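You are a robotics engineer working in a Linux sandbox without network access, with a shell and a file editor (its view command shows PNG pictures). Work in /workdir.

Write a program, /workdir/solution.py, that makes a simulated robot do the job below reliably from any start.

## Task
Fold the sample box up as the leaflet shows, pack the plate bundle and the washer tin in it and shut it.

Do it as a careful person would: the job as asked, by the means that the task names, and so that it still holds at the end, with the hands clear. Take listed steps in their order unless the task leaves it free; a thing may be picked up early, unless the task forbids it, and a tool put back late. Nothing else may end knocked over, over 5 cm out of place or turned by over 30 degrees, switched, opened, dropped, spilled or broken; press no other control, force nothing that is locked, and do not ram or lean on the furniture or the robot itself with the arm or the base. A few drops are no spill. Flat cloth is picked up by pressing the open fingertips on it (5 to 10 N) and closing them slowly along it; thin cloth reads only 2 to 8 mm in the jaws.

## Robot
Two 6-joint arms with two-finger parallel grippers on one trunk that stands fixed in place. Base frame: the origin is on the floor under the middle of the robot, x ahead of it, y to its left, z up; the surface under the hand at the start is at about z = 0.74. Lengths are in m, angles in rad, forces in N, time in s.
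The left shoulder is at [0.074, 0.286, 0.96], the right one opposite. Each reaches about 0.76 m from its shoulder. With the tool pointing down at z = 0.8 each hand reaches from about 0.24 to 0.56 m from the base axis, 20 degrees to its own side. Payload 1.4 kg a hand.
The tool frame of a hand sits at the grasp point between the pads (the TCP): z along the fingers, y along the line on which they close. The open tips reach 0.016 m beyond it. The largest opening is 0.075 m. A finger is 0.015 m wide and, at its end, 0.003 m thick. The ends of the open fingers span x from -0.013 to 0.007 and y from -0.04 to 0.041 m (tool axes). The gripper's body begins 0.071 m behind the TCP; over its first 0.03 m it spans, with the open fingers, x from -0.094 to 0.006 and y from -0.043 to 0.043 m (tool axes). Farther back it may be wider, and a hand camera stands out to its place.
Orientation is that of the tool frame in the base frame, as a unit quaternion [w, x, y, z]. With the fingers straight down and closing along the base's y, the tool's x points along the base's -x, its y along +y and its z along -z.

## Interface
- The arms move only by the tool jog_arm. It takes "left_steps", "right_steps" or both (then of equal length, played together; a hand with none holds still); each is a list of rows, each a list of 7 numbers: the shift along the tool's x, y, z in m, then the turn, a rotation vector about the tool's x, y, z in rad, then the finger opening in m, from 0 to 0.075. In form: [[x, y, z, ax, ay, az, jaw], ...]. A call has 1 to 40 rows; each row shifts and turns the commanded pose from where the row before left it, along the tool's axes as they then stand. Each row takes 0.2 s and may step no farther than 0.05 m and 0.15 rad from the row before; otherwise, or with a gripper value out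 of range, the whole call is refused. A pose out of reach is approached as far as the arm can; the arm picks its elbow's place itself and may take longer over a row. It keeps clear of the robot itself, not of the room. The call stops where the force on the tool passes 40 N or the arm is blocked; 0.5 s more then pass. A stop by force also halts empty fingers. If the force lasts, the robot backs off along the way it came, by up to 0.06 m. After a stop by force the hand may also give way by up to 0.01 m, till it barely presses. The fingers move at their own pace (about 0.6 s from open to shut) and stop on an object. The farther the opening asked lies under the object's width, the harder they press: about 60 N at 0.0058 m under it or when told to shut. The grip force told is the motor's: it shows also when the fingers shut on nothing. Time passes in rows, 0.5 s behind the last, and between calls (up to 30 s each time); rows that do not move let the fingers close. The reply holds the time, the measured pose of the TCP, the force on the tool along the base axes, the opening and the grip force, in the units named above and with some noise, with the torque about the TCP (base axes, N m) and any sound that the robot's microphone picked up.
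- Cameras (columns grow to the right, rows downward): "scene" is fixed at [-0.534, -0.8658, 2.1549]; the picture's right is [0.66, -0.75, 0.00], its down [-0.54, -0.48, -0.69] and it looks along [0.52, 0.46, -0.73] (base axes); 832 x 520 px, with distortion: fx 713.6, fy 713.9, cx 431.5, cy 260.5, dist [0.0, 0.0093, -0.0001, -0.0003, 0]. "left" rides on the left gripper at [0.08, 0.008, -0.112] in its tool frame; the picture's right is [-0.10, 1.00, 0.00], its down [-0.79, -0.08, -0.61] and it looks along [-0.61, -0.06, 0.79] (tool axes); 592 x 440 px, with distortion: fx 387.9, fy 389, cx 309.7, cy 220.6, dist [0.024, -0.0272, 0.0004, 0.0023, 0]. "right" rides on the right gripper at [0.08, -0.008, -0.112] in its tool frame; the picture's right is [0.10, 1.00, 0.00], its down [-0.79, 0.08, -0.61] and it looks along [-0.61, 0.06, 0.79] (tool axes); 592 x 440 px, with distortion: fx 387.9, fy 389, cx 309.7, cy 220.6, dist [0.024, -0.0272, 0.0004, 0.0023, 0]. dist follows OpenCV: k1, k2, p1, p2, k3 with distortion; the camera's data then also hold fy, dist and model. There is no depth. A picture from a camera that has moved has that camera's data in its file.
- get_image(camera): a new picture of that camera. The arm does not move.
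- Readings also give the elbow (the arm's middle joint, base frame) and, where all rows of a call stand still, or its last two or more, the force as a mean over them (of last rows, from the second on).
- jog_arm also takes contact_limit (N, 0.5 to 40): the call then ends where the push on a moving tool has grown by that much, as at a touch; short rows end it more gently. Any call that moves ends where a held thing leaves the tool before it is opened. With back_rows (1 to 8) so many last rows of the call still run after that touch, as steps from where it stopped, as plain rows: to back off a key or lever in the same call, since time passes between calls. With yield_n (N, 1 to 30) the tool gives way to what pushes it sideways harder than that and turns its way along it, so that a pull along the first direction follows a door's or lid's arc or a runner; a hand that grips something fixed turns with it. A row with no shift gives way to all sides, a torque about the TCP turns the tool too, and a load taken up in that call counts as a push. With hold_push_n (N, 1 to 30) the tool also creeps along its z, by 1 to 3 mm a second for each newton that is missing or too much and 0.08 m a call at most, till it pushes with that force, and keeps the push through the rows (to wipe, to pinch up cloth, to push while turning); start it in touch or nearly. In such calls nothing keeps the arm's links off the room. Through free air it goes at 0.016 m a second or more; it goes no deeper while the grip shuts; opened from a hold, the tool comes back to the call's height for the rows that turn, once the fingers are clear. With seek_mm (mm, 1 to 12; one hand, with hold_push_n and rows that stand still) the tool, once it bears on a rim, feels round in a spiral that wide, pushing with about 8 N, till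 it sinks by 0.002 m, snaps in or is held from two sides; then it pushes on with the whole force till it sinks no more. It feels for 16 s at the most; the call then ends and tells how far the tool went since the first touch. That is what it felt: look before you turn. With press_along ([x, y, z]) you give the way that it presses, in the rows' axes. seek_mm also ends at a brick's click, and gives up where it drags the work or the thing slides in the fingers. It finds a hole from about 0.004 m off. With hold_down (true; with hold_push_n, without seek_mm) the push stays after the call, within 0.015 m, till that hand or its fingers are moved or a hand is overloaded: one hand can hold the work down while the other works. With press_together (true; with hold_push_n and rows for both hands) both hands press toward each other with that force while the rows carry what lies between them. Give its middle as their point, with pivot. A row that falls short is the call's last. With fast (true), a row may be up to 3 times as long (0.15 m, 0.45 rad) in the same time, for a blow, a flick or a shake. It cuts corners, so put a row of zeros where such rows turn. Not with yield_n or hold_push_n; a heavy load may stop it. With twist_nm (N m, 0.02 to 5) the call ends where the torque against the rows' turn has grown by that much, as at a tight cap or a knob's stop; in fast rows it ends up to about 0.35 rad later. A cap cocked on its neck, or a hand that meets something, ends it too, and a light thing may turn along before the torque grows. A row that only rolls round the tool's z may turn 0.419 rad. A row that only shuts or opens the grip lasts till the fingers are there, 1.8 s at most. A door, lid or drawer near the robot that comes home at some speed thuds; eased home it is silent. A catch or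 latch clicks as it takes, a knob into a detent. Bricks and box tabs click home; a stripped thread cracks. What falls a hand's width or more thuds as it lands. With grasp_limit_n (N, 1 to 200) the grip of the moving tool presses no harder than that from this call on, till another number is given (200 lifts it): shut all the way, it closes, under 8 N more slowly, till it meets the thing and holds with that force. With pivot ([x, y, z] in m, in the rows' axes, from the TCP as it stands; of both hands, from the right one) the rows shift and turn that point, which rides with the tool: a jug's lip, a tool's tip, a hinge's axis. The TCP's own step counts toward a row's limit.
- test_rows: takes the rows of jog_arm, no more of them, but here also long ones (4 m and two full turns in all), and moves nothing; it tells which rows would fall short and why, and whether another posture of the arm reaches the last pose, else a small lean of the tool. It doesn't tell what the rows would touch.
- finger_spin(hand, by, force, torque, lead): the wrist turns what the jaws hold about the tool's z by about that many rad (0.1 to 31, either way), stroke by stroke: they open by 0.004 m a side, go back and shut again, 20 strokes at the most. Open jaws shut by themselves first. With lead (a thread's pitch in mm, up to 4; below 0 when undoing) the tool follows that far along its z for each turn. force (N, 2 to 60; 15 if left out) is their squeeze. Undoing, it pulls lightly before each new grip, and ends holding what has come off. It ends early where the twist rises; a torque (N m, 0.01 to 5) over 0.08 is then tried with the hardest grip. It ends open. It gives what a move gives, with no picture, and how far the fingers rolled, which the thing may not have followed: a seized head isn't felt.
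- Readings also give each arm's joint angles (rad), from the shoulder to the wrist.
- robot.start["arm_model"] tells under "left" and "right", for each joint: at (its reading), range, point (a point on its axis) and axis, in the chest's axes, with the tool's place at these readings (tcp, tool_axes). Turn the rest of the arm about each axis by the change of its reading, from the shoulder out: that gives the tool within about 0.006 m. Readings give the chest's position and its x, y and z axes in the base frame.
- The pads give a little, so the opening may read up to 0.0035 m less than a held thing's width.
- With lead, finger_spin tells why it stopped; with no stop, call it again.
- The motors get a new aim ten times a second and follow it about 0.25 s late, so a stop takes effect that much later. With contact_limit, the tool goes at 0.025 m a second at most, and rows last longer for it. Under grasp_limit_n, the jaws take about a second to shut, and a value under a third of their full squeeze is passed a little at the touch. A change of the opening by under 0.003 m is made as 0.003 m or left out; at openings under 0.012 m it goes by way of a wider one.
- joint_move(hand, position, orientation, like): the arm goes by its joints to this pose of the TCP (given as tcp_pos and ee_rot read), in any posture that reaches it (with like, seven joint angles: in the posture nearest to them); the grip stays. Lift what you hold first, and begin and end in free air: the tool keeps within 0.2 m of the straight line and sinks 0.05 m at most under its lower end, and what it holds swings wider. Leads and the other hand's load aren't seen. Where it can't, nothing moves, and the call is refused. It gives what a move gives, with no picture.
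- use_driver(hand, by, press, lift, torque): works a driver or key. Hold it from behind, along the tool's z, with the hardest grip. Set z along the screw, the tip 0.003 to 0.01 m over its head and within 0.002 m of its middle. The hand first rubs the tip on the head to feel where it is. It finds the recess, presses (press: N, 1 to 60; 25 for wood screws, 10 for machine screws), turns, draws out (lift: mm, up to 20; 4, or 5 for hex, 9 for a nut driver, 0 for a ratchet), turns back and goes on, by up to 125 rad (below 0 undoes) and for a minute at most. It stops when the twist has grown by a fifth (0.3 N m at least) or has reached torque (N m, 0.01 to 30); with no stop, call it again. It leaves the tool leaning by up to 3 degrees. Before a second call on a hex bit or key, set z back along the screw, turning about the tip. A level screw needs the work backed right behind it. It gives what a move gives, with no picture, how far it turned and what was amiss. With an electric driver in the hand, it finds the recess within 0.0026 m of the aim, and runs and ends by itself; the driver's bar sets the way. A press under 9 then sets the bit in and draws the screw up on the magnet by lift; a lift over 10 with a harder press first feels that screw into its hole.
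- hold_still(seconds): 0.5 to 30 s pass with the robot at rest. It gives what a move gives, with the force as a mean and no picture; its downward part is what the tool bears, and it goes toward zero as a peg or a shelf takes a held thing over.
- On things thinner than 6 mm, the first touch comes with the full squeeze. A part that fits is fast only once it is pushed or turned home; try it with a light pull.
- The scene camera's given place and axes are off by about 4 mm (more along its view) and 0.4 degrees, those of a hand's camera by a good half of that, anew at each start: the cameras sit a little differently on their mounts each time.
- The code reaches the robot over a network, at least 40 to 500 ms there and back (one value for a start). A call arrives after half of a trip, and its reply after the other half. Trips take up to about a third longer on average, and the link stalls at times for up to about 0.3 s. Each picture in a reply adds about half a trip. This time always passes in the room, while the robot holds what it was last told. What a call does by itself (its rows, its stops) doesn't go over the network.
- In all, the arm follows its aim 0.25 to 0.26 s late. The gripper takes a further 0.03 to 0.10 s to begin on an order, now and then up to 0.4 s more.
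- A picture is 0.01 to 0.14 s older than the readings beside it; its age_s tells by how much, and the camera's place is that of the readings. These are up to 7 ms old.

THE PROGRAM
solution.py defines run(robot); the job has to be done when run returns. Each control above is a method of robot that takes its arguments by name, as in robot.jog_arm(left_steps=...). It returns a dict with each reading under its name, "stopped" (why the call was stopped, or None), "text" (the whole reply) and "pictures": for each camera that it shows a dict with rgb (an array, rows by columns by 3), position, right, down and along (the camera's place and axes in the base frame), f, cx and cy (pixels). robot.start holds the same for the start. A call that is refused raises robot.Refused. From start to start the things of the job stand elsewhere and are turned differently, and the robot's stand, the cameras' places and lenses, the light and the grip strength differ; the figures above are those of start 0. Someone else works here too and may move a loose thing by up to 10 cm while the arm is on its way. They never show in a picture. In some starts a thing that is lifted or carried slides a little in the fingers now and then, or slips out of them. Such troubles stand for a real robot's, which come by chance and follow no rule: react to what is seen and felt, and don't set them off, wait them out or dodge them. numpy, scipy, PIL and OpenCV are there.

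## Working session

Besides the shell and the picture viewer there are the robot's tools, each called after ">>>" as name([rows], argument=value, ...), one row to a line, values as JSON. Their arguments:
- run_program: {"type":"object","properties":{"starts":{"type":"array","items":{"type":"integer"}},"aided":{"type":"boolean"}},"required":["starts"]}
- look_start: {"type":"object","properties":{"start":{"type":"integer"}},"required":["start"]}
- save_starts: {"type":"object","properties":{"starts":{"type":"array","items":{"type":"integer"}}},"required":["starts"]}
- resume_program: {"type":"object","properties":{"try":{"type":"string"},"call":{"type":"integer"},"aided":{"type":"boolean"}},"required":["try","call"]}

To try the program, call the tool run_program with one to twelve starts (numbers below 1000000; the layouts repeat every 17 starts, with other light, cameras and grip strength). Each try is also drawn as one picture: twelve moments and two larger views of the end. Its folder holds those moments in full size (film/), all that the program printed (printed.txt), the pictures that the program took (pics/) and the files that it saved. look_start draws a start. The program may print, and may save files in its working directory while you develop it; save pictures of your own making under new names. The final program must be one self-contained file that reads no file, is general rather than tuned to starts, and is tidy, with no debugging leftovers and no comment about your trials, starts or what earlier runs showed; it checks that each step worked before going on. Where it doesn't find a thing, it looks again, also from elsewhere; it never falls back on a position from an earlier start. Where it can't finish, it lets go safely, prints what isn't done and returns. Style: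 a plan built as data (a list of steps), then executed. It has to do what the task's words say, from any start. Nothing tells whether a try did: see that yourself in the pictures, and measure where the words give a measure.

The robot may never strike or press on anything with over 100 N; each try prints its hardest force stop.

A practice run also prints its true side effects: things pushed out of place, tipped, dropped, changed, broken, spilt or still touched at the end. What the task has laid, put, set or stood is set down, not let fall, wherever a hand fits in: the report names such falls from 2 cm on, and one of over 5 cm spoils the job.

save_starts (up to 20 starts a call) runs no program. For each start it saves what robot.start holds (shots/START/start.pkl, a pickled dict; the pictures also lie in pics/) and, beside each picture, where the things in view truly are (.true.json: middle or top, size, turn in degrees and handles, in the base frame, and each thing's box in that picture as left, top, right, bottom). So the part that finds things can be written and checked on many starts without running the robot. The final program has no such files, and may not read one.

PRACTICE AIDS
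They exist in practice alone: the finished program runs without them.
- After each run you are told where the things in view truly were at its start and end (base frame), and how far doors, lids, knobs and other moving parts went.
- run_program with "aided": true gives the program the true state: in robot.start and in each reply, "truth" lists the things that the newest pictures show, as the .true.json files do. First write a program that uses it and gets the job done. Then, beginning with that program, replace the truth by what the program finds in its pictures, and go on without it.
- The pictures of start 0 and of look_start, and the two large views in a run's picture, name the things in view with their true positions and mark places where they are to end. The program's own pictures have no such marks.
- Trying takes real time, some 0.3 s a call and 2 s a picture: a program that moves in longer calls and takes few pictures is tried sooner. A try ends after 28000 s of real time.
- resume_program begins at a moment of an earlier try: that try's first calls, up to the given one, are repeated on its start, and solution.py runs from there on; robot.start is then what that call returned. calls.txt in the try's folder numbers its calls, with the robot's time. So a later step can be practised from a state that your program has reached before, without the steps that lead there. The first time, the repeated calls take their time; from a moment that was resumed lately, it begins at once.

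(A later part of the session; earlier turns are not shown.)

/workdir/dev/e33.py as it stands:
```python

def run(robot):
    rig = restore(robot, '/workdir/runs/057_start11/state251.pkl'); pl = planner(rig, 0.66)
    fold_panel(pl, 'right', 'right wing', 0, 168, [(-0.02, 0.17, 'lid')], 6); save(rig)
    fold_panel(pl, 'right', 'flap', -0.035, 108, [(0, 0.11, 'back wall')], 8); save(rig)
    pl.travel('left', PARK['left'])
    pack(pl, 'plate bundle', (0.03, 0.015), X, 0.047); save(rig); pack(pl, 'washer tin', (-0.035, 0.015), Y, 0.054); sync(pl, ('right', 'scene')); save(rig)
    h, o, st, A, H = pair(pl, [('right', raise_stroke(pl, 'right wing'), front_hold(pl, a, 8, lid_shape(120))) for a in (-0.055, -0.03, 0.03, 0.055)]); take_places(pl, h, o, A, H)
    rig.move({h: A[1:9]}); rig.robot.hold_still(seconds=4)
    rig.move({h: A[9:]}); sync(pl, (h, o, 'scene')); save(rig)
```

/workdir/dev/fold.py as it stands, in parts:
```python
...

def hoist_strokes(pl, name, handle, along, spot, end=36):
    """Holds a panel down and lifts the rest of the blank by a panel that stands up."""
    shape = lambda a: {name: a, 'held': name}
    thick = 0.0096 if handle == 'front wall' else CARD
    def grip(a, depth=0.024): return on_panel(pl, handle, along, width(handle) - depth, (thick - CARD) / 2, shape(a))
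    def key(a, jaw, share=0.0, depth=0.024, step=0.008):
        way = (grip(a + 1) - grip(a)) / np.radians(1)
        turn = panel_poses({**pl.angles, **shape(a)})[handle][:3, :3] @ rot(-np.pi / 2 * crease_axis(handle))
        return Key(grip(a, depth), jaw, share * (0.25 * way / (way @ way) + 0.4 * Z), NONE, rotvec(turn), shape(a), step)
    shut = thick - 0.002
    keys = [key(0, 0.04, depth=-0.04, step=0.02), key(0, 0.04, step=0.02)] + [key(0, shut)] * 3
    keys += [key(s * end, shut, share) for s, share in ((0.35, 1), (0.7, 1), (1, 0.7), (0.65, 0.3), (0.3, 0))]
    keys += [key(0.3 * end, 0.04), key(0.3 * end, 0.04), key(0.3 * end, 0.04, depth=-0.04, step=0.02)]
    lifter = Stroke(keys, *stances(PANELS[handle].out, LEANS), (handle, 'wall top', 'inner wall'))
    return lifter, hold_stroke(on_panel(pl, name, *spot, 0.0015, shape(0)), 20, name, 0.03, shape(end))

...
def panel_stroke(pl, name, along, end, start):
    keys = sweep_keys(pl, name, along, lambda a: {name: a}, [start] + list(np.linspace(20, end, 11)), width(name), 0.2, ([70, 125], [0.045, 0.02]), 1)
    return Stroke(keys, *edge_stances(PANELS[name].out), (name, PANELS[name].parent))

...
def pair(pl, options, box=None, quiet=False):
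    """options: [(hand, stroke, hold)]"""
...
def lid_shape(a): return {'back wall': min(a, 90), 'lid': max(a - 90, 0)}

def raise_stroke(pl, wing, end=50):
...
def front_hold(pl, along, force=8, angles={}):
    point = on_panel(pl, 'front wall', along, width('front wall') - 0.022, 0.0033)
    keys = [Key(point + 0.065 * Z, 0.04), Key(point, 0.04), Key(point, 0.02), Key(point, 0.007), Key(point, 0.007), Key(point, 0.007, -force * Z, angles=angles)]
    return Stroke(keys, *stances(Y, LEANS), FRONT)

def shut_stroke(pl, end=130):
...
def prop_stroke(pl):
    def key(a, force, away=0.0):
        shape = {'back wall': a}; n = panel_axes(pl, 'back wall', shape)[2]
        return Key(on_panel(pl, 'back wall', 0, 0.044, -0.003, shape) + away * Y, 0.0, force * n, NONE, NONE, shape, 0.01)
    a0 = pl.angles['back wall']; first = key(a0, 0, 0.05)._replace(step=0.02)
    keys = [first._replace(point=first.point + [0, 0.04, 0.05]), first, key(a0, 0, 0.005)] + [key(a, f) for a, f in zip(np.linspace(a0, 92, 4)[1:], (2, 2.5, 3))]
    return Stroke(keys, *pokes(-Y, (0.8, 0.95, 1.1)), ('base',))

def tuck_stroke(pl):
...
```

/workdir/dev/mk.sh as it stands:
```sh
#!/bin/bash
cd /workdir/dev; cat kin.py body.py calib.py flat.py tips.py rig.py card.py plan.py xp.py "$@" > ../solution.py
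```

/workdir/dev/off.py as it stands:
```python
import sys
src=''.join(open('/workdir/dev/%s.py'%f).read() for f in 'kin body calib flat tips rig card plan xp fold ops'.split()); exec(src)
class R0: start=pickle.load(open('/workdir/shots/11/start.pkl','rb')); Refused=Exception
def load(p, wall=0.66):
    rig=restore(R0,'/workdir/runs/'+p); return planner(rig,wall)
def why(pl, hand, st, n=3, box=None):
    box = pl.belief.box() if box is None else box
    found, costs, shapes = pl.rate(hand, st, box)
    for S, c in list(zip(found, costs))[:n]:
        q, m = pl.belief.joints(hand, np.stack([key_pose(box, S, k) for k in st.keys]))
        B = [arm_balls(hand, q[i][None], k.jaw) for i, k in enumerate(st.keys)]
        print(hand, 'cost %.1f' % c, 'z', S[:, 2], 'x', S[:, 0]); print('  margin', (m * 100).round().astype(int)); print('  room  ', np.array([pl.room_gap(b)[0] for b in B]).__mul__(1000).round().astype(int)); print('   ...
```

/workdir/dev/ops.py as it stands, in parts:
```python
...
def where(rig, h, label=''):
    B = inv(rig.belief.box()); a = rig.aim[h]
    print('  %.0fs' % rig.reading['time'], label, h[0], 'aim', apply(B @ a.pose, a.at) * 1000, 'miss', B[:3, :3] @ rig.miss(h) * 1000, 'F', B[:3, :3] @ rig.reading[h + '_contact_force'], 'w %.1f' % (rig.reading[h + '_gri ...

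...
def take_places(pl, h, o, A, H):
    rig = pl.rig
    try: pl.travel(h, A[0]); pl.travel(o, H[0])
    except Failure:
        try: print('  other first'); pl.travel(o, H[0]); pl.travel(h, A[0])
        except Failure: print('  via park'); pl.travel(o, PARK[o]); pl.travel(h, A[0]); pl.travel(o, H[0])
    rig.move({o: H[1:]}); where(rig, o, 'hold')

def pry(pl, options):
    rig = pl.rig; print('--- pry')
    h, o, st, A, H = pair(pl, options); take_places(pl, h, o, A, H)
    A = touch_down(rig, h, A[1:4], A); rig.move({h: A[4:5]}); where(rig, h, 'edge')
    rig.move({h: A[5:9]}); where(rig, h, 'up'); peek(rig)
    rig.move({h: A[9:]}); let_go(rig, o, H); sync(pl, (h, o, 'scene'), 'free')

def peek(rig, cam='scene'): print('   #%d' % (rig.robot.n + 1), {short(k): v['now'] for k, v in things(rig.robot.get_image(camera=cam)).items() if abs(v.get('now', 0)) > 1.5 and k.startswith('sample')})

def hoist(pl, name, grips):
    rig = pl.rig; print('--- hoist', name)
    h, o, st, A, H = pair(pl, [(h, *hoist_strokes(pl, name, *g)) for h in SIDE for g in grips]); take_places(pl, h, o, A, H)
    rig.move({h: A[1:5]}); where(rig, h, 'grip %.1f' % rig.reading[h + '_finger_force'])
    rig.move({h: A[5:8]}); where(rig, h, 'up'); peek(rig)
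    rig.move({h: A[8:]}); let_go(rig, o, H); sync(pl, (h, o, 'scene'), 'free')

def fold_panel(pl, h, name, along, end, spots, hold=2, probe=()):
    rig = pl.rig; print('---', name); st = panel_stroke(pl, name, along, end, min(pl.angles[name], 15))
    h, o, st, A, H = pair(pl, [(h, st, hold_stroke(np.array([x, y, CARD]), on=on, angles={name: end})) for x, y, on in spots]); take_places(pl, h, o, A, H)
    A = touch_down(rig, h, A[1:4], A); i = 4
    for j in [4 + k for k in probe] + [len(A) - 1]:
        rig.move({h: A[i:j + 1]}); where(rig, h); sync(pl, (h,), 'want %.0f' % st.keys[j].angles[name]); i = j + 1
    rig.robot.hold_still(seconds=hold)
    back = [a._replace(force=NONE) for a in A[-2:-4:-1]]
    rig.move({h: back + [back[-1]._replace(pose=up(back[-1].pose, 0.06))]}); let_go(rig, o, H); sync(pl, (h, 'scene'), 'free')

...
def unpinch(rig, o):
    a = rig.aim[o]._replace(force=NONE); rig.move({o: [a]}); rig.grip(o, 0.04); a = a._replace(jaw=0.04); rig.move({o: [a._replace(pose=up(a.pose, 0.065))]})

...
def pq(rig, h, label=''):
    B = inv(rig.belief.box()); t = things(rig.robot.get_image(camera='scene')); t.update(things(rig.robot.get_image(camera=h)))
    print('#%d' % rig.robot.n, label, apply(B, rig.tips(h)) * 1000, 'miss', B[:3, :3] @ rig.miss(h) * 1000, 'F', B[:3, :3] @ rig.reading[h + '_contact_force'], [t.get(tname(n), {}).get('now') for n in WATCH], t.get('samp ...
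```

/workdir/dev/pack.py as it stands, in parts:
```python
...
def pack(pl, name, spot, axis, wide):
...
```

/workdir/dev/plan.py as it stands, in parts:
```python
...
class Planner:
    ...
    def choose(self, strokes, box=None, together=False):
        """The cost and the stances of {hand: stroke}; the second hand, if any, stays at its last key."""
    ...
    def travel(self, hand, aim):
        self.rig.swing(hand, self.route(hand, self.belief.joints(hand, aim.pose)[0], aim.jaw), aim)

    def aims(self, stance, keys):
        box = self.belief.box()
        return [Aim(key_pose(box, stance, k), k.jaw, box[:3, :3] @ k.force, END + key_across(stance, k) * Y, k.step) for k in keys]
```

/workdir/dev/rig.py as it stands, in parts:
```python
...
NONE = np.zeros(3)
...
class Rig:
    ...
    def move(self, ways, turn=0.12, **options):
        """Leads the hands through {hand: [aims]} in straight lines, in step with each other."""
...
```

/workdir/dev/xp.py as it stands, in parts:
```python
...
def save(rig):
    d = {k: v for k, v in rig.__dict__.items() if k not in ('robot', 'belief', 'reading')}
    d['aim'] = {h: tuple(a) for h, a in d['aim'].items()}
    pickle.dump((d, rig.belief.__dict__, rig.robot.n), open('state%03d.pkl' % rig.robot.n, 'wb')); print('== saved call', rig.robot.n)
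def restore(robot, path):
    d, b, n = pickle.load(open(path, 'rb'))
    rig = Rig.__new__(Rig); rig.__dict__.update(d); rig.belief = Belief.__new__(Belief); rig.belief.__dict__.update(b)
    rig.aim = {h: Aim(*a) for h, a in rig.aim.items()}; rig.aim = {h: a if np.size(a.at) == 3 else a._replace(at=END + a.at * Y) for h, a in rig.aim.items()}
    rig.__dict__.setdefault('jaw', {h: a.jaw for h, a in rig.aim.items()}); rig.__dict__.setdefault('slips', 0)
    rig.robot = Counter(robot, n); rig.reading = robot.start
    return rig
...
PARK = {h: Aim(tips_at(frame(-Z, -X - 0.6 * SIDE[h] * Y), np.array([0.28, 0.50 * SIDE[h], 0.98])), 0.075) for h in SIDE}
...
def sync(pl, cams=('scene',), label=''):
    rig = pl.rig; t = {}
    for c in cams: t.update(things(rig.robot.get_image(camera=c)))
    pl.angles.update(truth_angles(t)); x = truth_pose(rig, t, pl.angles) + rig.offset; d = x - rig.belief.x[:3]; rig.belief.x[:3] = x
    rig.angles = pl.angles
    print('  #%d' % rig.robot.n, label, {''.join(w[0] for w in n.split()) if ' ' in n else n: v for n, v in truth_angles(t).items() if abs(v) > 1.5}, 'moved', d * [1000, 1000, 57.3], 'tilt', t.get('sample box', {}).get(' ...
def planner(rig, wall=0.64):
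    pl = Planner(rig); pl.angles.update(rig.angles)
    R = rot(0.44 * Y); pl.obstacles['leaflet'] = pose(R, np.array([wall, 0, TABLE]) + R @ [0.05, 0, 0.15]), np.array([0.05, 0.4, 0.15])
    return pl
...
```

```bash
cd /workdir; head -12 runs/063_start11/printed.txt | cut -c1-260; cat runs/060_start11/printed.txt | cut -c1-240 | head -30; ls runs/063_start11/pics | head -30
```

```text
--- right wing
pair right cost 4.44 [-0.1 -0.6 -0.8] [ 0.1  0.8 -0.6] hold [-20. 170.   3.] [ 0.3  0.5 -0.8] [-0.4 -0.7 -0.6] time 7.5
  659s hold l aim [-20.  170.    4.1] miss [ 1.8  1.5 -0.1] F [-1.  -0.  19.5] w 50.0 lag 98mm 15deg
  down r -1.9
  667s  r aim [ 49.  213.    9.5] miss [-3.   3.   4.7] F [5.4 3.9 9. ] w 18.4 lag 16mm 3deg
  #257 want 168 {'fw': 89.5, 'wt': 90.4, 'iw': 88.8, 'flap': 6.5, 'rs': 89.8, 'rw': 11.0, 'rbe': 84.8, 'ls': 90.8, 'lw': 101.4, 'lbe': 85.4} moved [1.7 0.5 1. ] tilt 0
  #262 free {'wt': 90.4, 'iw': 88.8, 'flap': 6.5, 'rs': 89.8, 'rw': 11.0, 'rbe': 84.8, 'ls': 90.8, 'lw': 101.4, 'lfe': 89.6, 'lbe': 85.4} moved [-0. -0.  0.] tilt 0
== saved call 262
--- flap
pair right cost 0.02 [-0.1  0.  -1. ] [ 1.   0.  -0.1] hold [  0. 110.   3.] [ 0.2  0.1 -1. ] [0.8 0.6 0.2] time 0.4
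  696s hold l aim [  0.  110.    4.6] miss [ 4.8  2.5 -0.8] F [ 1.4 -0.1 24.4] w 50.0 lag 95mm 13deg
  down r 0.2
--- right wing
pair right cost 4.55 [-0.1 -0.6 -0.8] [ 0.1  0.8 -0.6] hold [-20. 170.   3.] [ 0.3  0.5 -0.8] [-0.4 -0.7 -0.6] time 7.7
  750s hold l aim [-20.  170.    4.1] miss [ 2.8  2.  -0.2] F [ 1.5 -0.6 17.3] w 50.2 lag 99mm 15deg
  down r 2.3
  755s  r aim [119.8 213.   20.6] miss [ 5.7  0.8 -1.2] F [ 3.6  0.4 -2.1] w 45.9 lag 49mm 10deg
  #279 want 35 {'wt': 90.3, 'iw': 89.0, 'flap': 101.5, 'rs': 89.8, 'rw': 28.6, 'rbe': 84.7, 'ls': 90.5, 'lw': 101.4, 'lfe': 89.6, 'lbe': 86.1} moved [-0.4  1.2  0.1] tilt 0
  756s  r aim [111.4 214.1  26.9] miss [11.8  0.5 -2.7] F [ 6.3 -0.3 -1.7] w 45.9 lag 45mm 10deg
  #281 want 50 {'wt': 90.3, 'iw': 89.0, 'flap': 101.5, 'rs': 89.8, 'rw': 35.0, 'rbe': 84.7, 'ls': 90.5, 'lw': 101.4, 'lfe': 89.6, 'lbe': 86.1} moved [0. 0. 0.] tilt 0
  758s  r aim [101.1 214.1  32.8] miss [19.6  0.7 -5.2] F [ 7.  -0.6 -0.5] w 45.9 lag 46mm 10deg
  #283 want 64 {'wt': 90.3, 'iw': 89.0, 'flap': 101.5, 'rs': 89.8, 'rw': 39.9, 'rbe': 84.7, 'ls': 90.5, 'lw': 101.4, 'lfe': 89.6, 'lbe': 86.1} moved [0. 0. 0.] tilt 0
  760s  r aim [ 81.3 214.1  39.4] miss [7.5 0.5 0.3] F [ 4.  -0.3 -0.8] w 34.7 lag 37mm 8deg
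  #285 want 94 {'wt': 90.3, 'iw': 89.0, 'flap': 101.5, 'rs': 89.8, 'rw': 86.0, 'rfe': 89.6, 'rbe': 84.7, 'ls': 90.5, 'lw': 101.4, 'lbe': 86.1} moved [ 0.1  0.1 -0. ] tilt 0
  764s  r aim [ 49.  214.2  13.7] miss [1.6 0.8 6.8] F [3.9 3.  6.1] w 20.4 lag 20mm 4deg
  #287 want 168 {'wt': 90.3, 'iw': 89.0, 'flap': 101.5, 'rs': 89.8, 'rw': 154.9, 'rfe': 89.6, 'rbe': 84.7, 'ls': 90.5, 'lw': 101.4, 'lbe': 86.1} moved [-0.1 -0.1  0.1] tilt 0
  #292 free {'wt': 90.3, 'iw': 89.0, 'flap': 101.5, 'rs': 89.8, 'rw': 91.0, 'rbe': 84.7, 'ls': 90.4, 'lw': 101.4, 'lfe': 89.6, 'lbe': 86.0} moved [ 0.  -0.1 -0. ] tilt 0
== saved call 292
pair right cost 360.36 [ 0.  -0.2 -1. ] [ 0.  -1.   0.2] hold [-30.  -78.6  34.6] [-0.  0. -1.] [ 1.  0. -0.] time 0.5
Traceback (most recent call last):
  File "solution.py", line 1130, in run
    h, o, st, A, H = pair(pl, [('right', raise_stroke(pl, w), front_hold(pl, a)) for w in ('left wing', 'right wing') for a in (-0.03, 0.03)]); take_places(pl, h, o, A, H)
                     ~~~~^^^^^^^^^^^^^^^^^^^^^^^^^^^^^^^^^^^^^^^^^^^^^^^^^^^^^^^^^^^^^^^^^^^^^^^^^^^^^^^^^^^^^^^^^^^^^^^^^^^^^^^^^^^^^^^^^^^^^
  File "solution.py", line 1006, in pair
    if cost > 100: raise Failure('no stance')
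                   ^^^^^^^^^^^^^^^^^^^^^^^^^^
<run_path>.Failure: no stance
312_scene.json
312_scene.png
318_right.json
318_right.png
323_right.json
323_right.png
324_scene.json
324_scene.png
330_right.json
330_right.png
335_right.json
335_right.png
336_scene.json
336_scene.png
338_scene.json
338_scene.png
345_right.json
345_right.png
350_right.json
350_right.png
351_scene.json
351_scene.png
358_right.json
358_right.png
363_right.json
363_right.png
364_right.json
364_right.png
365_scene.json
365_scene.png
```

```bash
cd /workdir; cat runs/057_start11/printed.txt | cut -c1-250 | head -44; for r in 036 037; do cat runs/${r}_start11/printed.txt | cut -c1-220 | head -30; done
```

```text
--- hoist left wing
pair left cost 0.18 [ 0.   0.6 -0.8] [ 0.  -0.8 -0.6] hold [-103.2  193.     3. ] [-0.  0. -1.] [ 0.4 -0.9 -0. ] time 0.9
  other first
  527s hold r aim [-103.2  193.     3. ] miss [-1.1  2.1 -0.2] F [ 0.2 -0.3 21.1] w 29.9 lag 89mm 12deg
  530s grip 60.2 l aim [86.6 35.  33.9] miss [ 1.7 -0.5 -1.5] F [ 0.3 -0.6  0.7] w 2.0 lag 2mm 0deg
  534s up l aim [ 36.  35. 127.] miss [-0.9 -2.  -1.1] F [ 0.6 -0.6 -1.2] w 2.0 lag 5mm 1deg
   #213 {'llw': 34.3, 'rs': 90.2, 'rbe': 85.1, 'lid': 2.3, 'rfe': 89.6, 'lbe': 85.8, 'bw': -2.6, 'iw': 88.8, 'wt': 90.5, 'fw': 89.5, 'ls': 89.2}
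  #218 free {'fw': 89.5, 'wt': 90.5, 'iw': 88.8, 'rs': 90.2, 'rfe': 89.6, 'rbe': 85.1, 'ls': 89.2, 'lw': 8.5, 'lfe': 89.6, 'lbe': 85.8} moved [ 0.6 -0.2 -0. ] tilt 0
== saved call 218
--- hoist right wing
pair left cost 0.02 [ 0.   0.2 -1. ] [ 0.  -1.  -0.2] hold [103.2 193.    3. ] [-0.  0. -1.] [ 0.8 -0.5 -0. ] time 1.7
  other first
  556s hold r aim [103.2 193.    3. ] miss [ 1.  -0.8  0.1] F [-0.  -0.4 22.6] w 29.9 lag 42mm 7deg
  559s grip 59.8 l aim [-86.9  34.9  33.5] miss [ 0.9  1.5 -0.2] F [0.2 0.2 0.3] w 2.0 lag 5mm 0deg
  563s up l aim [-36.1  34.9 126.8] miss [ 0.8  0.2 -0.4] F [-1.9  2.1 -0.9] w 2.0 lag 5mm 1deg
   #224 {'rlw': 32.2, 'ls': 91.4, 'lbe': 85.8, 'lid': 2.2, 'rbe': 85.0, 'bw': -3.5, 'iw': 88.8, 'fw': 89.5, 'rs': 90.2, 'llw': 8.5}
  #229 free {'fw': 89.5, 'wt': 90.5, 'iw': 88.8, 'rs': 90.2, 'rw': 6.8, 'rbe': 85.0, 'ls': 90.9, 'lw': 8.5, 'lfe': 89.6, 'lbe': 85.8} moved [-0.   0.3  0.1] tilt 0
== saved call 229
--- hoist flap
pair left cost 0.12 [ 0.   0.5 -0.9] [ 0.  -0.9 -0.5] hold [  0.  310.6   3. ] [ 0.  0. -1.] [-0.1 -1.  -0. ] time 1.2
  584s hold r aim [ -0.  310.6   3. ] miss [ 1.4  0.5 -0.5] F [-0.5  0.  20.9] w 29.9 lag 62mm 11deg
  587s grip 59.9 l aim [86.4 34.8 34.2] miss [ 0.7  0.  -1.2] F [ 1.   0.1 -0.2] w 2.0 lag 3mm 0deg
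  592s up l aim [ 86.4  84.8 156.5] miss [-0.5 -0.3 -3. ] F [ 3.7 -2.3 -2.5] w 2.0 lag 5mm 0deg
   #235 {'lf': 29.1, 'rs': 90.1, 'rbe': 84.8, 'lid': 2.6, 'bw': -2.1, 'rlw': 6.8, 'llw': 8.5, 'iw': 88.8, 'wt': 90.4, 'lbe': 85.5, 'ls': 90.9}
  #240 free {'wt': 90.4, 'iw': 88.8, 'flap': 6.4, 'rs': 89.9, 'rw': 6.8, 'rfe': 89.6, 'rbe': 84.8, 'ls': 90.9, 'lw': 8.5, 'lbe': 85.4} moved [ 0.4  0.  -0. ] tilt 0
== saved call 240
--- left wing
pair right cost 0.63 [-0.1 -0.6 -0.8] [ 0.1  0.8 -0.6] hold [  0. 110.   3.] [ 0.2  0.1 -1. ] [0.8 0.6 0.2] time 1.4
  618s hold l aim [ -0.  110.    4.6] miss [ 2.   1.4 -1.2] F [ 0.2  1.3 23.4] w 50.0 lag 94mm 13deg
  down r 0.9
  626s  r aim [-48.  233.   12.9] miss [ 5.5  2.6 -2.3] F [1.1 0.4 7.7] w 20.7 lag 31mm 6deg
  #246 want 168 {'iw': 88.8, 'flap': 6.4, 'rs': 89.8, 'rw': 6.8, 'rfe': 89.6, 'rbe': 84.8, 'ls': 90.9, 'lw': 172.0, 'lbe': 85.4} moved [ 0.1 -0.1 -0.2] tilt 0
  #251 free {'wt': 90.4, 'iw': 88.8, 'flap': 6.4, 'rs': 89.8, 'rw': 6.8, 'rbe': 84.8, 'ls': 90.9, 'lw': 101.5, 'lfe': 89.6, 'lbe': 85.4} moved [ 0.2 -0.1 -0.1] tilt 0
== saved call 251
--- right wing
pair right cost 0.05 [ 0.  -0.3 -1. ] [ 0.  -1.   0.3] hold [  0. 110.   3.] [-0.1  0.  -1. ] [ 0.9 -0.4 -0.1] time 14.7
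  668s hold l aim [ -0.  110.    3.2] miss [ 2.8  1.1 -1.8] F [-1.   1.  22.7] w 50.0 lag 84mm 10deg
  down r -2.7
  675s  r aim [ 48. 233.  10.] miss [ 0.8 10.4 -5.1] F [3.7 0.4 3.6] w 20.7 lag 9mm 1deg
  #257 want 168 {'wt': 90.4, 'iw': 88.8, 'flap': 6.4, 'rs': 89.8, 'rw': 9.1, 'rfe': 89.6, 'rbe': 84.8, 'ls': 90.8, 'lw': 101.4, 'lbe': 89.4} moved [-1.7  1.4  3.1] tilt 0
  #262 free {'wt': 90.4, 'iw': 88.8, 'flap': 6.5, 'rs': 89.8, 'rw': 9.1, 'rfe': 89.6, 'rbe': 84.8, 'ls': 90.8, 'lw': 101.4, 'lbe': 86.2} moved [-0.1 -0.2  0. ] tilt 0
== saved call 262
--- flap
pair right cost 0.05 [-0.2  0.  -1. ] [ 1.   0.  -0.2] hold [  0. 110.   3.] [ 0.2  0.1 -1. ] [0.8 0.6 0.2] time 7.7
--- pry left side
pair right cost 0.19 [ 0.  -0.6 -0.8] [ 0.   0.8 -0.6] hold [-107.5  -30.     3. ] [ 0.   0.1 -1. ] [0.3 0.9 0.1] time 2.4
  105s hold l aim [-107.5  -30.     3.8] miss [ 0.1  0.6 -2.2] F [-0.   0.8 21.5] w 29.9 lag 96mm 14deg
  down r -0.5
  109s edge r aim [141.8 -30.    0.7] miss [-0.6  4.4 -1.7] F [6.5 0.8 0.3] w 45.6 lag 37mm 7deg
  115s up r aim [101.3 -30.  131.9] miss [-1.6  4.  -2. ] F [7.2 1.5 1.8] w 45.6 lag 41mm 8deg
   {'right side': 6.9, 'left side': 33.6, 'front wall': 2.8, 'back wall': 10.4, 'left lid wing': 3.7}
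  #43 free {'ls': 10.3} moved [ 0.   0.3 -0.2] tilt 0
== saved call 43
--- pry right side
pair left cost 0.05 [ 0.   0.3 -1. ] [0.  1.  0.3] hold [107.5 -30.    3. ] [ 0.1 -0.1 -1. ] [-0.8  0.5 -0.1] time 1.3
  135s hold r aim [107.5 -30.    3.2] miss [-0.7  0.6  1.7] F [ 1.3 -1.1 23.5] w 29.9 lag 89mm 11deg
  down l -2.9
  138s edge l aim [-141.2  -30.    -0.6] miss [3.2 1.3 3.3] F [-7.3  1.   2.5] w 45.6 lag 47mm 10deg
  145s up l aim [-95.2 -30.  128.4] miss [ 26.9   0.5 -20.9] F [-3.5  0.6 -0.7] w 45.2 lag 26mm 5deg
   {'right side': 19.4, 'left side': 78.3, 'front wall': 1.9, 'back wall': 3.8, 'right lid wing': 3.9}
  #55 free {'rs': 3.7, 'ls': 41.4} moved [-0.   0.2  0.1] tilt 0
== saved call 55
Traceback (most recent call last):
  File "solution.py", line 999, in run
    assert min(pl.angles['left side'], pl.angles['right side']) > 5
           ^^^^^^^^^^^^^^^^^^^^^^^^^^^^^^^^^^^^^^^^^^^^^^^^^^^^^^^^
AssertionError
--- left side
pair left cost 0.21 [-0.   0.3 -1. ] [-0.1  1.   0.3] hold [20. 60.  3.] [-0.2  0.1 -1. ] [-0.9  0.4  0.2] time 1.8
  135s hold r aim [20.  60.   4.6] miss [1.7 0.8 0.5] F [ 0.3  0.  23.1] w 50.0 lag 96mm 16deg
  down l -1.0
  140s  l aim [-131.5  -30.    28.4] miss [ 2.   2.5 -2.4] F [-5.4 -0.7 -2.2] w 45.4 lag 27mm 6deg
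  #49 want 35 {'ls': 36.9} moved [-0.1  0.1  0.1] tilt 0
  145s  l aim [-53.4 -29.8  30.7] miss [-3.6  2.4  3.2] F [-4.5  0.5  3.3] w 20.1 lag 33mm 6deg
  #51 want 142 {'ls': 134.9} moved [-0.  0.  0.] tilt 0
  #56 free {'ls': 79.7} moved [-0. -0. -0.] tilt 0
== saved call 56
--- hoist right side
pair left cost 0.04 [ 0.   0.3 -1. ] [0.  1.  0.3] hold [107.5 -30.    3. ] [ 0. -0. -1.] [-0.7  0.7 -0. ] time 1.6
  173s hold r aim [107.5 -30.    3. ] miss [-0.5  0.7  1.9] F [ 1.8  2.7 22.2] w 29.9 lag 80mm 9deg
  176s grip 59.6 l aim [-92.1 -30.   34.6] miss [ 2.2  0.7 -1.6] F [1.1 0.8 0.7] w 2.0 lag 2mm 0deg
  180s up l aim [-39.9 -30.  133.5] miss [ 1.6  0.1 -1.8] F [-1.4  0.3 -1.8] w 2.0 lag 10mm 2deg
   #62 {'rs': 34.2, 'ls': 79.8, 'fw': 1.9, 'bw': 4.4, 'rlw': 9.8}
  #67 free {'rs': 10.6, 'ls': 78.6} moved [0.4 0.7 0.3] tilt 0
== saved call 67
--- right side
pair left cost 0.28 [ 0.   0.3 -1. ] [0.1 1.  0.3] hold [-10.  40.   3.] [ 0.3 -0.4 -0.9] [-0.5  0.7 -0.5] time 3.5
  via park
  216s hold r aim [-10.  40.   4.] miss [ 0.2 -0.2  0.8] F [ 1.6  1.2 23.9] w 50.0 lag 98mm 13deg
  down l -0.7
  221s  l aim [131.5 -30.   28.8] miss [ 1.6 -4.2 -2.5] F [ 3.7 -1.7 -2.4] w 45.4 lag 45mm 9deg
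  #74 want 35 {'rs': 40.7, 'ls': 78.6} moved [ 0.1  0.  -0.1] tilt 0
  226s  l aim [ 53.4 -29.9  31. ] miss [ 7.  -2.4  3.7] F [ 4.2 -1.7  4.9] w 20.2 lag 22mm 5deg
  #76 want 142 {'rs': 136.8, 'rfe': -4.3, 'rbe': -4.3, 'ls': 78.6} moved [0.1 0.  0. ] tilt 0
  #81 free {'rs': 81.1, 'ls': 78.6} moved [ 0.1 -0.   0. ] tilt 0
== saved call 81
--- left front ear
```

```bash
cd /workdir/dev; python3 - <<'E'
s=open('ops.py').read()
s=s.replace("rig.move({h: A[5:8]}); where(rig, h, 'up'); peek(rig)\n","rig.move({h: A[5:8]}); where(rig, h, 'up'); peek(rig); rig.robot.hold_still(seconds=7)\n")
s=s.replace("rig.move({h: A[5:9]}); where(rig, h, 'up'); peek(rig)\n","rig.move({h: A[5:9]}); where(rig, h, 'up'); peek(rig); rig.robot.hold_still(seconds=7)\n")
s=s.replace("min(pl.angles[name], 15))","min(pl.angles[name], 40))")
open('ops.py','w').write(s)
s=open('fold.py').read()
s=s.replace("along, spot, end=36)","along, spot, end=48)").replace("[start] + list(np.linspace(20, end, 11))","[start] + list(np.linspace(max(20, start + 10), end, 11))")
open('fold.py','w').write(s)
open('e33.py','w').write('''
def run(robot):
    rig = restore(robot, '/workdir/runs/063_start11/state273.pkl'); pl = planner(rig, 0.66)
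    hoist(pl, 'right wing', [('left side', 0.035, (b, 0.021)) for b in (0.02, -0.01)]); save(rig)
    fold_panel(pl, 'right', 'right wing', 0, 168, [(-0.02, 0.17, 'lid')], 6, (1, 3)); save(rig)
    pl.travel('left', PARK['left'])
    pack(pl, 'plate bundle', (0.03, 0.015), X, 0.047); save(rig); pack(pl, 'washer tin', (-0.035, 0.015), Y, 0.054); sync(pl, ('right', 'scene')); save(rig)
    h, o, st, A, H = pair(pl, [('right', raise_stroke(pl, 'right wing'), front_hold(pl, a, 8, lid_shape(120))) for a in (-0.055, -0.03, 0.03, 0.055)]); take_places(pl, h, o, A, H)
    rig.move({h: A[1:9]}); rig.robot.hold_still(seconds=4)
    rig.move({h: A[9:]}); sync(pl, (h, o, 'scene')); save(rig)
''')
E
./mk.sh fold.py ops.py pack.py e33.py
```

```text
(no output)
```

>>> resume_program(try="063_start11", call=273, aided=true)

```text
start 11: the program ran to its end; ended at 903 s after 65 calls; force stops 0; side effects: sample box front is still touched; sample box inner is still touched; picture: runs/064_start11/film.png
truly, at the start (base frame, m): sample box middle [0.434, 0.087, 0.741], turned -180.0 degrees; plate bundle middle [0.375, -0.301, 0.748], turned -54.0 degrees; sample box inside top [0.434, 0.085, 0.743], turned -180.0 degrees; washer tin middle [0.567, -0.323, 0.748], turned -119.0 degrees; folded work shirt middle [0.49, 0.546, 0.769], turned -89.0 degrees; sample box inner wall middle [0.434, 0.257, 0.741], turned to -0.0 degrees (shut 90.0, open 0.0); sample box right front ear middle [0.32, 0.194, 0.741], turned to -0.0 degrees (shut 90.0, open 0.0); folded work shirt middle [0.507, 0.551, 0.749], turned -91.0 degrees; sample box wall top middle [0.434, 0.227, 0.741], turned to -0.0 degrees (shut 90.0, open 0.0); sample box front wall middle [0.434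, 0.196, 0.741], turned to -0.0 degrees (shut 90.0, open 0.0); top tool cabinet drawer middle [-0.1, -0.717, 0.872], slid to 0.0 (shut 0.0, open 0.375); sample box lid flap middle [0.435, -0.226, 0.741], turned to 0.0 degrees (shut 90.0, open 0.0); sample box right side middle [0.32, 0.087, 0.741], turned to -0.0 degrees (shut 90.0, open 0.0); sample box left front ear middle [0.548, 0.195, 0.741], turned to -0.0 degrees (shut 90.0, open 0.0); second tool cabinet drawer middle [-0.1, -0.717, 0.779], slid to 0.0 (shut 0.0, open 0.375); sample box right lid wing middle [0.331, -0.13, 0.741], turned to 0.0 degrees (shut 90.0, open 0.0)
truly, at the end (base frame, m): sample box middle [0.4, 0.086, 0.741], turned -175.0 degrees; plate bundle middle [0.366, 0.064, 0.751], turned 96.0 degrees; sample box inside top [0.4, 0.084, 0.743], turned -175.0 degrees; washer tin middle [0.437, 0.071, 0.751], turned -175.0 degrees; sample box left front ear middle [0.45, 0.169, 0.769], turned to 89.6 degrees (shut 90.0, open 0.0); sample box wall top middle [0.393, 0.164, 0.796], turned to 90.6 degrees (shut 90.0, open 0.0); sample box inner wall middle [0.393, 0.161, 0.769], turned to 89.9 degrees (shut 90.0, open 0.0); sample box front wall middle [0.393, 0.167, 0.769], turned to 89.8 degrees (shut 90.0, open 0.0); sample box left side middle [0.486, 0.093, 0.769], turned to 89.9 degrees (shut 90.0, open 0.0); sample box right front ear middle [0.336, 0.159, 0.769], turned to 89.6 degrees (shut 90.0, open 0.0); sample box right lid wing middle [0.337, -0.125, 0.8], turned to 94.8 degrees (shut 90.0, open 0.0); sample box lid middle [0.417, -0.121, 0.779], turned to -0.9 degrees (shut 90.0, open 0.0); sample box right side middle [0.313, 0.079, 0.769], turned to 89.6 degrees (shut 90.0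, open 0.0); sample box lid flap middle [0.423, -0.196, 0.823], turned to 68.6 degrees (shut 90.0, open 0.0); sample box right back ear middle [0.349, 0.001, 0.769], turned to 85.4 degrees (shut 90.0, open 0.0); sample box left back ear middle [0.463, 0.011, 0.769], turned to 86.1 degrees (shut 90.0, open 0.0)
truly, parts that move: sample box inner wall turns from 90 (shut) to 0 (open) degrees: -0 at the start, -0 to 89.9 on the way, 89.9 at the end; sample box right front ear turns from 90 (shut) to 0 (open) degrees: -0 at the start, -0 to 89.6 on the way, 89.6 at the end; sample box wall top turns from 90 (shut) to 0 (open) degrees: -0 at the start, -0 to 90.6 on the way, 90.6 at the end; sample box front wall turns from 90 (shut) to 0 (open) degrees: -0 at the start, -0 to 89.9 on the way, 89.8 at the end; top tool cabinet drawer slides from 0 (shut) to 375 (open) mm: 0 at the start, 0 to 0 on the way, 0 at the end; sample box lid flap turns from 90 (shut) to 0 (open) degrees: 0 at the start, 0 to 117.4 on the way, 68.6 at the end; sample box right side turns from 90 (shut) to 0 (open) degrees: -0 at the start, -0 to 89.8 on the way, 89.6 at the end; sample box left front ear turns from 90 (shut) to 0 (open) degrees: -0 at the start, -0 to 89.6 on the way, 89.6 at the end
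s hold l aim [-20.  170.    4.3] miss [1.8 3.1 1.5] F [ 0.4 -0.5 17.1] w 50.0 lag 98mm 16deg
  down r -0.2
  784s  r aim [122.9 213.   14.1] miss [1.7 2.6 1. ] F [ 5.1  0.3 -0.6] w 45.6 lag 51mm 11deg
  #291 want 28 {'wt': 90.3, 'iw': 88.9, 'flap': 68.7, 'rs': 89.7, 'rw': 26.4, 'rbe': 84.7, 'ls': 90.0, 'lw': 101.3, 'lfe': 89.6, 'lbe': 85.4} moved [1.2 0.6 0.1] tilt 0
  787s  r aim [108.5 213.4  26. ] miss [12.1  2.7 -2.5] F [ 5.6 -0.2  0.1] w 45.6 lag 48mm 10deg
  #293 want 56 {'wt': 90.3, 'iw': 88.9, 'flap': 68.7, 'rs': 89.7, 'rw': 38.7, 'rbe': 84.7, 'ls': 89.9, 'lw': 101.3, 'lfe': 89.6, 'lbe': 85.4} moved [ 0. -0.  0.] tilt 0
  791s  r aim [ 50.6 213.4  10.7] miss [-0.9 -0.4  6.5] F [2.7 2.5 6.8] w 20.2 lag 19mm 4deg
  #295 want 168 {'wt': 90.3, 'iw': 88.9, 'flap': 68.7, 'rs': 89.7, 'rw': 159.6, 'rbe': 84.7, 'ls': 89.9, 'lw': 101.3, 'lfe': 89.6, 'lbe': 85.4} moved [-0.1  0.2  0.1] tilt 0
  #300 free {'wt': 90.3, 'iw': 88.9, 'flap': 68.6, 'rs': 89.6, 'rw': 94.8, 'rbe': 84.7, 'ls': 89.9, 'lw': 101.3, 'lfe': 89.6, 'lbe': 85.4} moved [ 0.3 -0.6  0. ] tilt 0
== saved call 300
plate bundle cost 0.02
  825s  r aim [ 56.5 385.9   3.4] miss [0.5 1.4 1. ] F [ 0.4 -0.4  0.1] w 74.6 lag 4mm 0deg
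  width 46.2
  weight [0.1, 0.6, -4.9] 0.0462
  838s  r aim [ 30.   15.  106.9] miss [  4.7   3.9 -13.1] F [ 3.4  2.  -5. ] w 46.2 lag 11mm 2deg
  841s  r aim [30.  15.   6.9] miss [5.9 7.2 1.2] F [ 0.1 -0.6  3.8] w 46.2 lag 8mm 2deg
  lies (array([35.7, 19.4, 11. ]), 95.0)
== saved call 314
washer tin cost 0.08
  855s  r aim [-133.   424.     3.8] miss [0.4 2.5 2.7] F [-0.6 -0.4 -0.3] w 75.0 lag 8mm 0deg
  width 52.0
  weight [0.7, 0.7, -0.8] 0.052
  866s  r aim [-35.   15.  107.3] miss [ 1.6  1.8 -4.1] F [ 1.4  1.2 -1.5] w 52.0 lag 4mm 1deg
  869s  r aim [-35.   15.    7.3] miss [3.2 3.5 2.5] F [ 0.3 -0.3  2.8] w 52.0 lag 7mm 0deg
  lies (array([-35.7,  18.4,  11. ]), -175.0)
  #329  {'fw': 89.5, 'wt': 90.3, 'iw': 88.9, 'rs': 89.6, 'rfe': 89.6, 'rbe': 84.7, 'ls': 89.9, 'lw': 101.3, 'lfe': 89.6, 'lbe': 85.3} moved [-0.1  0.1 -0.1] tilt 0
== saved call 329
pair right cost 0.07 [ 0.  -0.3 -1. ] [ 0.   1.  -0.3] hold [-30.  -78.6  34.6] [ 0.2  0.  -1. ] [1.  0.  0.2] time 0.4
  887s hold l aim [-30.  -78.6  36.2] miss [ 0.5  1.4 -2.9] F [-3.7  0.4  8.4] w 9.2 lag 23mm 1deg
  #338  {'fw': 89.8, 'wt': 90.6, 'iw': 89.9, 'bw': 17.0, 'flap': 68.6, 'rs': 89.6, 'rw': 94.8, 'rfe': 89.6, 'rbe': 85.4, 'ls': 89.9, 'lfe': 89.6, 'lbe': 86.1} moved [ 1.  -2.4  0.3] tilt 0
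== saved call 338
```

```bash
cd /workdir; head -9 runs/064_start11/printed.txt | cut -c1-260; cd dev; cat > /tmp/t.py <<'E'
exec(open('/workdir/dev/off.py').read()); pl=load('064_start11/state338.pkl')
print(pl.angles)
for end in (110,120,130):
    st=shut_stroke(pl,end); cost,R=pl.choose({'right':st}); print(end,cost)
why(pl,'right',shut_stroke(pl,120),2)
E
python3 /tmp/t.py
```

```text
--- hoist right wing
pair left cost 0.03 [ 0.   0.1 -1. ] [ 0.  -1.  -0.1] hold [103.2 223.    3. ] [-0.1  0.2 -1. ] [ 0.6 -0.8 -0.2] time 1.8
  734s hold r aim [103.2 223.    3.4] miss [-0.4  1.5  0.1] F [ 0.9  0.9 21.4] w 30.3 lag 44mm 7deg
  737s grip 60.4 l aim [-86.1  35.   33. ] miss [ 0.1  0.5 -4.7] F [-0.8  1.1 -0.4] w 2.0 lag 3mm 0deg
  742s up l aim [ -7.1  35.  147.6] miss [0.9 1.9 0.6] F [-2.7  0.7  0.1] w 2.0 lag 4mm 0deg
   #279 {'rlw': 47.2, 'ls': 91.4, 'lbe': 85.4, 'lf': 68.8, 'bw': -3.5, 'lfe': 89.6, 'iw': 88.9, 'wt': 90.3, 'rbe': 84.7, 'fw': 89.5, 'llw': 101.4}
  #285 free {'fw': 89.5, 'wt': 90.3, 'iw': 88.9, 'flap': 68.7, 'rs': 89.7, 'rw': 17.9, 'rbe': 84.7, 'ls': 90.0, 'lw': 101.4, 'lfe': 89.6, 'lbe': 85.4} moved [-0.8  0.2  0.1] tilt 0
== saved call 285
--- right wing
{'front wall': 89.8, 'wall top': 90.6, 'inner wall': 89.9, 'back wall': 17.0, 'lid': -0.9, 'flap': 68.6, 'right side': 89.6, 'right wing': 94.8, 'right front ear': 89.6, 'right back ear': 85.4, 'left side': 89.9, 'left wing': 101.3, 'left front ear': 89.6, 'left back ear': 86.1}
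110 0.020000000000000014
120 0.04500000000000001
130 0.8255010779616123
right cost 0.0 z [-0.3  0.  -1. ] x [ 1.   0.  -0.3]
  margin [ 89 105 104 109 101  92  84  77  72  69  60  46  25  60  72  84  75]
  room   [102  96  96  99 101 102 102 101 100  98  94  87  78  94 100 102 103]
  box    [145  25  21  23  26  32  52  59  63  64  64  65  65  64  63  52 100]
right cost 0.1 z [-0.4  0.  -0.9] x [ 0.9  0.  -0.4]
  margin [104  92  92  96 103 106  98  91  86  83  74  63  43  74  86  98  89]
  room   [104  98  98 101 103 104 104 104 102 101  97  92  85  97 102 104 105]
  box    [144  22  18  20  24  30  37  56  66  67  67  68  68  67  66  37 100]
```

```bash
cd /workdir/dev; cat > e34.py <<'E'
def run(robot):
    rig = restore(robot, '/workdir/runs/064_start11/state338.pkl'); pl = planner(rig, 0.66); h, o = 'right', 'left'
    st = shut_stroke(pl, 122); cost, R = pl.choose({h: st}); A = pl.aims(R[h], st.keys); print('cost', cost)
    pl.travel(h, A[0]); rig.move({h: A[1:13]}); pq(rig, h); rig.robot.hold_still(seconds=6)
    rig.move({h: A[13:]}); sync(pl, (h, o, 'scene')); save(rig)
    prop = prop_stroke(pl); cost, R = pl.choose({h: prop}); P = pl.aims(R[h], prop.keys); print('prop', cost, R[h][:, 2])
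    pl.travel(h, P[0]); rig.move({h: P[1:]}); pq(rig, h); sync(pl, (h, o, 'scene')); save(rig)
    unpinch(rig, o); sync(pl, (o, 'scene')); st = tuck_stroke(pl); cost, R = pl.choose({o: st}); A = pl.aims(R[o], st.keys); print('tuck', cost, R[o][:, 2], R[o][:, 0])
    pl.travel(o, A[0]); save(rig)
    for a in A[1:]:
        level = a.force * [1, 1, 0]
        rig.move({o: [a], h: [P[-1]._replace(force=P[-1].force - level)]}); pq(rig, o)
    save(rig); rig.move({h: [P[-1]._replace(force=NONE), P[1]]}); pq(rig, o); rig.robot.hold_still(seconds=15); pq(rig, o); save(rig)
E
./mk.sh fold.py ops.py pack.py e34.py
```

```text
(no output)
```

>>> resume_program(try="064_start11", call=338, aided=true)

```text
start 11: the program ran to its end; ended at 1019 s after 74 calls; force stops 0; side effects: none; picture: runs/065_start11/film.png
truly, at the start (base frame, m): sample box middle [0.434, 0.087, 0.741], turned -180.0 degrees; plate bundle middle [0.375, -0.301, 0.748], turned -54.0 degrees; sample box inside top [0.434, 0.085, 0.743], turned -180.0 degrees; washer tin middle [0.567, -0.323, 0.748], turned -119.0 degrees; folded work shirt middle [0.49, 0.546, 0.769], turned -89.0 degrees; sample box inner wall middle [0.434, 0.257, 0.741], turned to -0.0 degrees (shut 90.0, open 0.0); sample box right front ear middle [0.32, 0.194, 0.741], turned to -0.0 degrees (shut 90.0, open 0.0); folded work shirt middle [0.507, 0.551, 0.749], turned -91.0 degrees; sample box wall top middle [0.434, 0.227, 0.741], turned to -0.0 degrees (shut 90.0, open 0.0); sample box front wall middle [0.434, 0.196, 0.741], turned to -0.0 degrees (shut 90.0, open 0.0); top tool cabinet drawer middle [-0.1, -0.717, 0.872], slid to 0.0 (shut 0.0, open 0.375); sample box lid flap middle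 [0.435, -0.226, 0.741], turned to 0.0 degrees (shut 90.0, open 0.0); sample box right side middle [0.32, 0.087, 0.741], turned to -0.0 degrees (shut 90.0, open 0.0); sample box left front ear middle [0.548, 0.195, 0.741], turned to -0.0 degrees (shut 90.0, open 0.0); second tool cabinet drawer middle [-0.1, -0.717, 0.779], slid to 0.0 (shut 0.0, open 0.375); sample box right lid wing middle [0.331, -0.13, 0.741], turned to 0.0 degrees (shut 90.0, open 0.0)
truly, at the end (base frame, m): sample box middle [0.398, 0.098, 0.741], turned -173.0 degrees; plate bundle middle [0.365, 0.075, 0.751], turned 98.0 degrees; sample box inside top [0.398, 0.097, 0.743], turned -173.0 degrees; washer tin middle [0.435, 0.085, 0.751], turned -173.0 degrees; sample box lid middle [0.416, -0.054, 0.849], turned to 20.7 degrees (shut 90.0, open 0.0); sample box wall top middle [0.388, 0.176, 0.797], turned to 89.8 degrees (shut 90.0, open 0.0); sample box back wall middle [0.41, -0.002, 0.761], turned to 44.1 degrees (shut 90.0, open 0.0); sample box front wall middle [0.388, 0.18, 0.769], turned to 89.5 degrees (shut 90.0, open 0.0); sample box right back ear middle [0.35, 0.012, 0.769], turned to 86.1 degrees (shut 90.0, open 0.0); sample box left back ear middle [0.464, 0.026, 0.769], turned to 86.4 degrees (shut 90.0, open 0.0); sample box left lid wing middle [0.491, -0.028, 0.861], turned to 101.2 degrees (shut 90.0, open 0.0); sample box right front ear middle [0.331, 0.169, 0.769], turned to 89.6 degrees (shut 90.0, open 0.0); sample box left side middle [0.484, 0.109, 0.769], turned to 89.7 degrees (shut 90.0, open 0.0); sample box right side middle [0.311, 0.088, 0.769], turned to 89.4 degrees (shut 90.0, open 0.0); sample box lid flap middle [0.418, -0.071, 0.935], turned to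 69.4 degrees (shut 90.0, open 0.0); folding leaflet middle [0.769, -0.008, 0.873], turned -81.0 degrees
truly, parts that move: sample box inner wall turns from 90 (shut) to 0 (open) degrees: -0 at the start, -0 to 89.9 on the way, 89.5 at the end; sample box right front ear turns from 90 (shut) to 0 (open) degrees: -0 at the start, -0 to 89.6 on the way, 89.6 at the end; sample box wall top turns from 90 (shut) to 0 (open) degrees: -0 at the start, -0 to 90.6 on the way, 89.8 at the end; sample box front wall turns from 90 (shut) to 0 (open) degrees: -0 at the start, -0 to 89.8 on the way, 89.5 at the end; top tool cabinet drawer slides from 0 (shut) to 375 (open) mm: 0 at the start, 0 to 0 on the way, 0 at the end; sample box lid flap turns from 90 (shut) to 0 (open) degrees: 0 at the start, 0 to 109.6 on the way, 69.4 at the end; sample box right side turns from 90 (shut) to 0 (open) degrees: -0 at the start, -0 to 89.7 on the way, 89.4 at the end; sample box left front ear turns from 90 (shut) to 0 (open) degrees: -0 at the start, -0 to 89.6 on the way, 89.6 at the end
4094436 [-0.2 -0.9 -0.5]
#352  [-2.3 83.9 48.7] miss [-2.3  0.8  3.1] F [0.3 3.  0. ] [90.4, 13.0, 69.0, 101.3, None, 90.0, None] 0
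  #355  {'fw': 89.8, 'wt': 90.6, 'bw': 90.4, 'lid': 13.0, 'flap': 69.0, 'rs': 89.5, 'ls': 89.8, 'lw': 101.3, 'lbe': 90.0} moved [-0.1  0.2 -0.1] tilt 0
== saved call 355
  #360  {'fw': 89.5, 'wt': 89.7, 'iw': 89.5, 'bw': 90.4, 'lid': 13.1, 'flap': 69.0, 'rs': 89.5, 'rbe': 90.0, 'ls': 89.8, 'lw': 101.3, 'lbe': 90.0} moved [-0.2  0.5  0.1] tilt 0
tuck 0.02131451895572237 [ 0.   0.7 -0.7] [0.9 0.3 0.4]
== saved call 361
#364  [  2.5  22.3 219.7] miss [ 2.5  1.9 -0.9] F [-0.1  0.1 -0.2] [90.4, 13.1, 69.0, 101.2, 94.7, 90.0, 90.0] 0
#367  [  1.9  -0.  197.9] miss [ 1.9  1.4 -4. ] F [ 2.  -0.8  0.5] [90.4, 22.7, 77.2, 101.2, 94.7, None, 90.0] 0
#370  [  2.5 -20.7 176.7] miss [ 2.5  2.5 -3.5] F [-0.5  0.1  2.6] [90.4, 32.8, 89.8, 101.2, 94.7, None, 90.0] 0
#373  [  3.2 -33.5 158.5] miss [3.2 5.4 2.5] F [ 2.2 -1.3  4.6] [90.4, 40.7, 100.1, 101.2, 94.7, None, 90.0] 0
#376  [  4.4 -42.3 141.5] miss [4.4 8.3 9.7] F [-0.4 -1.2  3.1] [90.4, 45.8, 109.6, 101.2, 94.7, None, None] 0
#379  [  6.5 -47.  112.1] miss [ 6.5 14.1  4.1] F [0.9 0.1 0.4] [90.4, 22.0, 69.5, 101.2, 94.7, 90.0, 90.0] 0
#382  [  6.7 -51.4  91.2] miss [ 6.7 15.7  6.7] F [-0.5 -0.6 -0.8] [90.4, 22.0, 69.5, 101.2, None, 90.0, 90.0] 0
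#385  [  5.1 -53.1  70.3] miss [ 5.1 16.   9.9] F [ 0.3  0.5 -0.5] [90.4, 22.0, 69.5, 101.2, None, 90.0, 90.0] 0
#388  [  1.1 -79.2  70.6] miss [1.1 2.  0.2] F [-0.1  1.  -0.4] [84.6, 22.0, 69.5, 101.2, None, 89.3, 89.3] 0
#391  [  2.  -92.6 109.9] miss [ 2.   1.5 -0.5] F [-0.6  0.5  0.2] [84.4, 22.0, 69.5, 101.2, None, 89.3, 89.2] 0
#394  [  2.3 -48.8 110.2] miss [ 2.3  1.2 -2.2] F [-0.6 -0.9  0.1] [84.2, 22.0, 69.5, 101.2, None, 89.3, 89.2] 0
#397  [  6.5 -54.3  53. ] miss [ 6.5 -4.3 -9.4] F [ 1.6 -1.3  3.2] [84.0, 22.0, 69.5, 101.2, None, 89.2, 89.2] 0
#400  [  7.  -53.4  53.1] miss [ 7.  -3.4 -9.3] F [ 2.3 -0.8 11.5] [83.8, 22.0, 69.5, 101.2, None, 89.2, 89.2] 0
#403  [  5.  -49.4  57. ] miss [ 5.   0.6 -5.4] F [ 0.4 -0.8  0. ] [83.7, 22.0, 69.5, 101.2, None, 89.2, 89.2] 0
#406  [  1.5 -49.8 130.7] miss [ 1.5  0.2 -1.7] F [-0.6 -0.8 -1. ] [83.5, 22.0, 69.5, 101.2, None, 89.2, 89.2] 0
== saved call 406
#409  [  1.8 -48.8 130.3] miss [ 1.8  1.2 -2.1] F [ 0.1  0.6 -0.4] [44.1, 20.7, 69.4, 101.2, None, 86.4, 86.1] 0
#412  [  1.8 -48.8 130.3] miss [ 1.8  1.2 -2.1] F [ 0.1  0.6 -0.4] [44.1, 20.7, 69.4, 101.2, None, 86.4, 86.1] 0
== saved call 412
```

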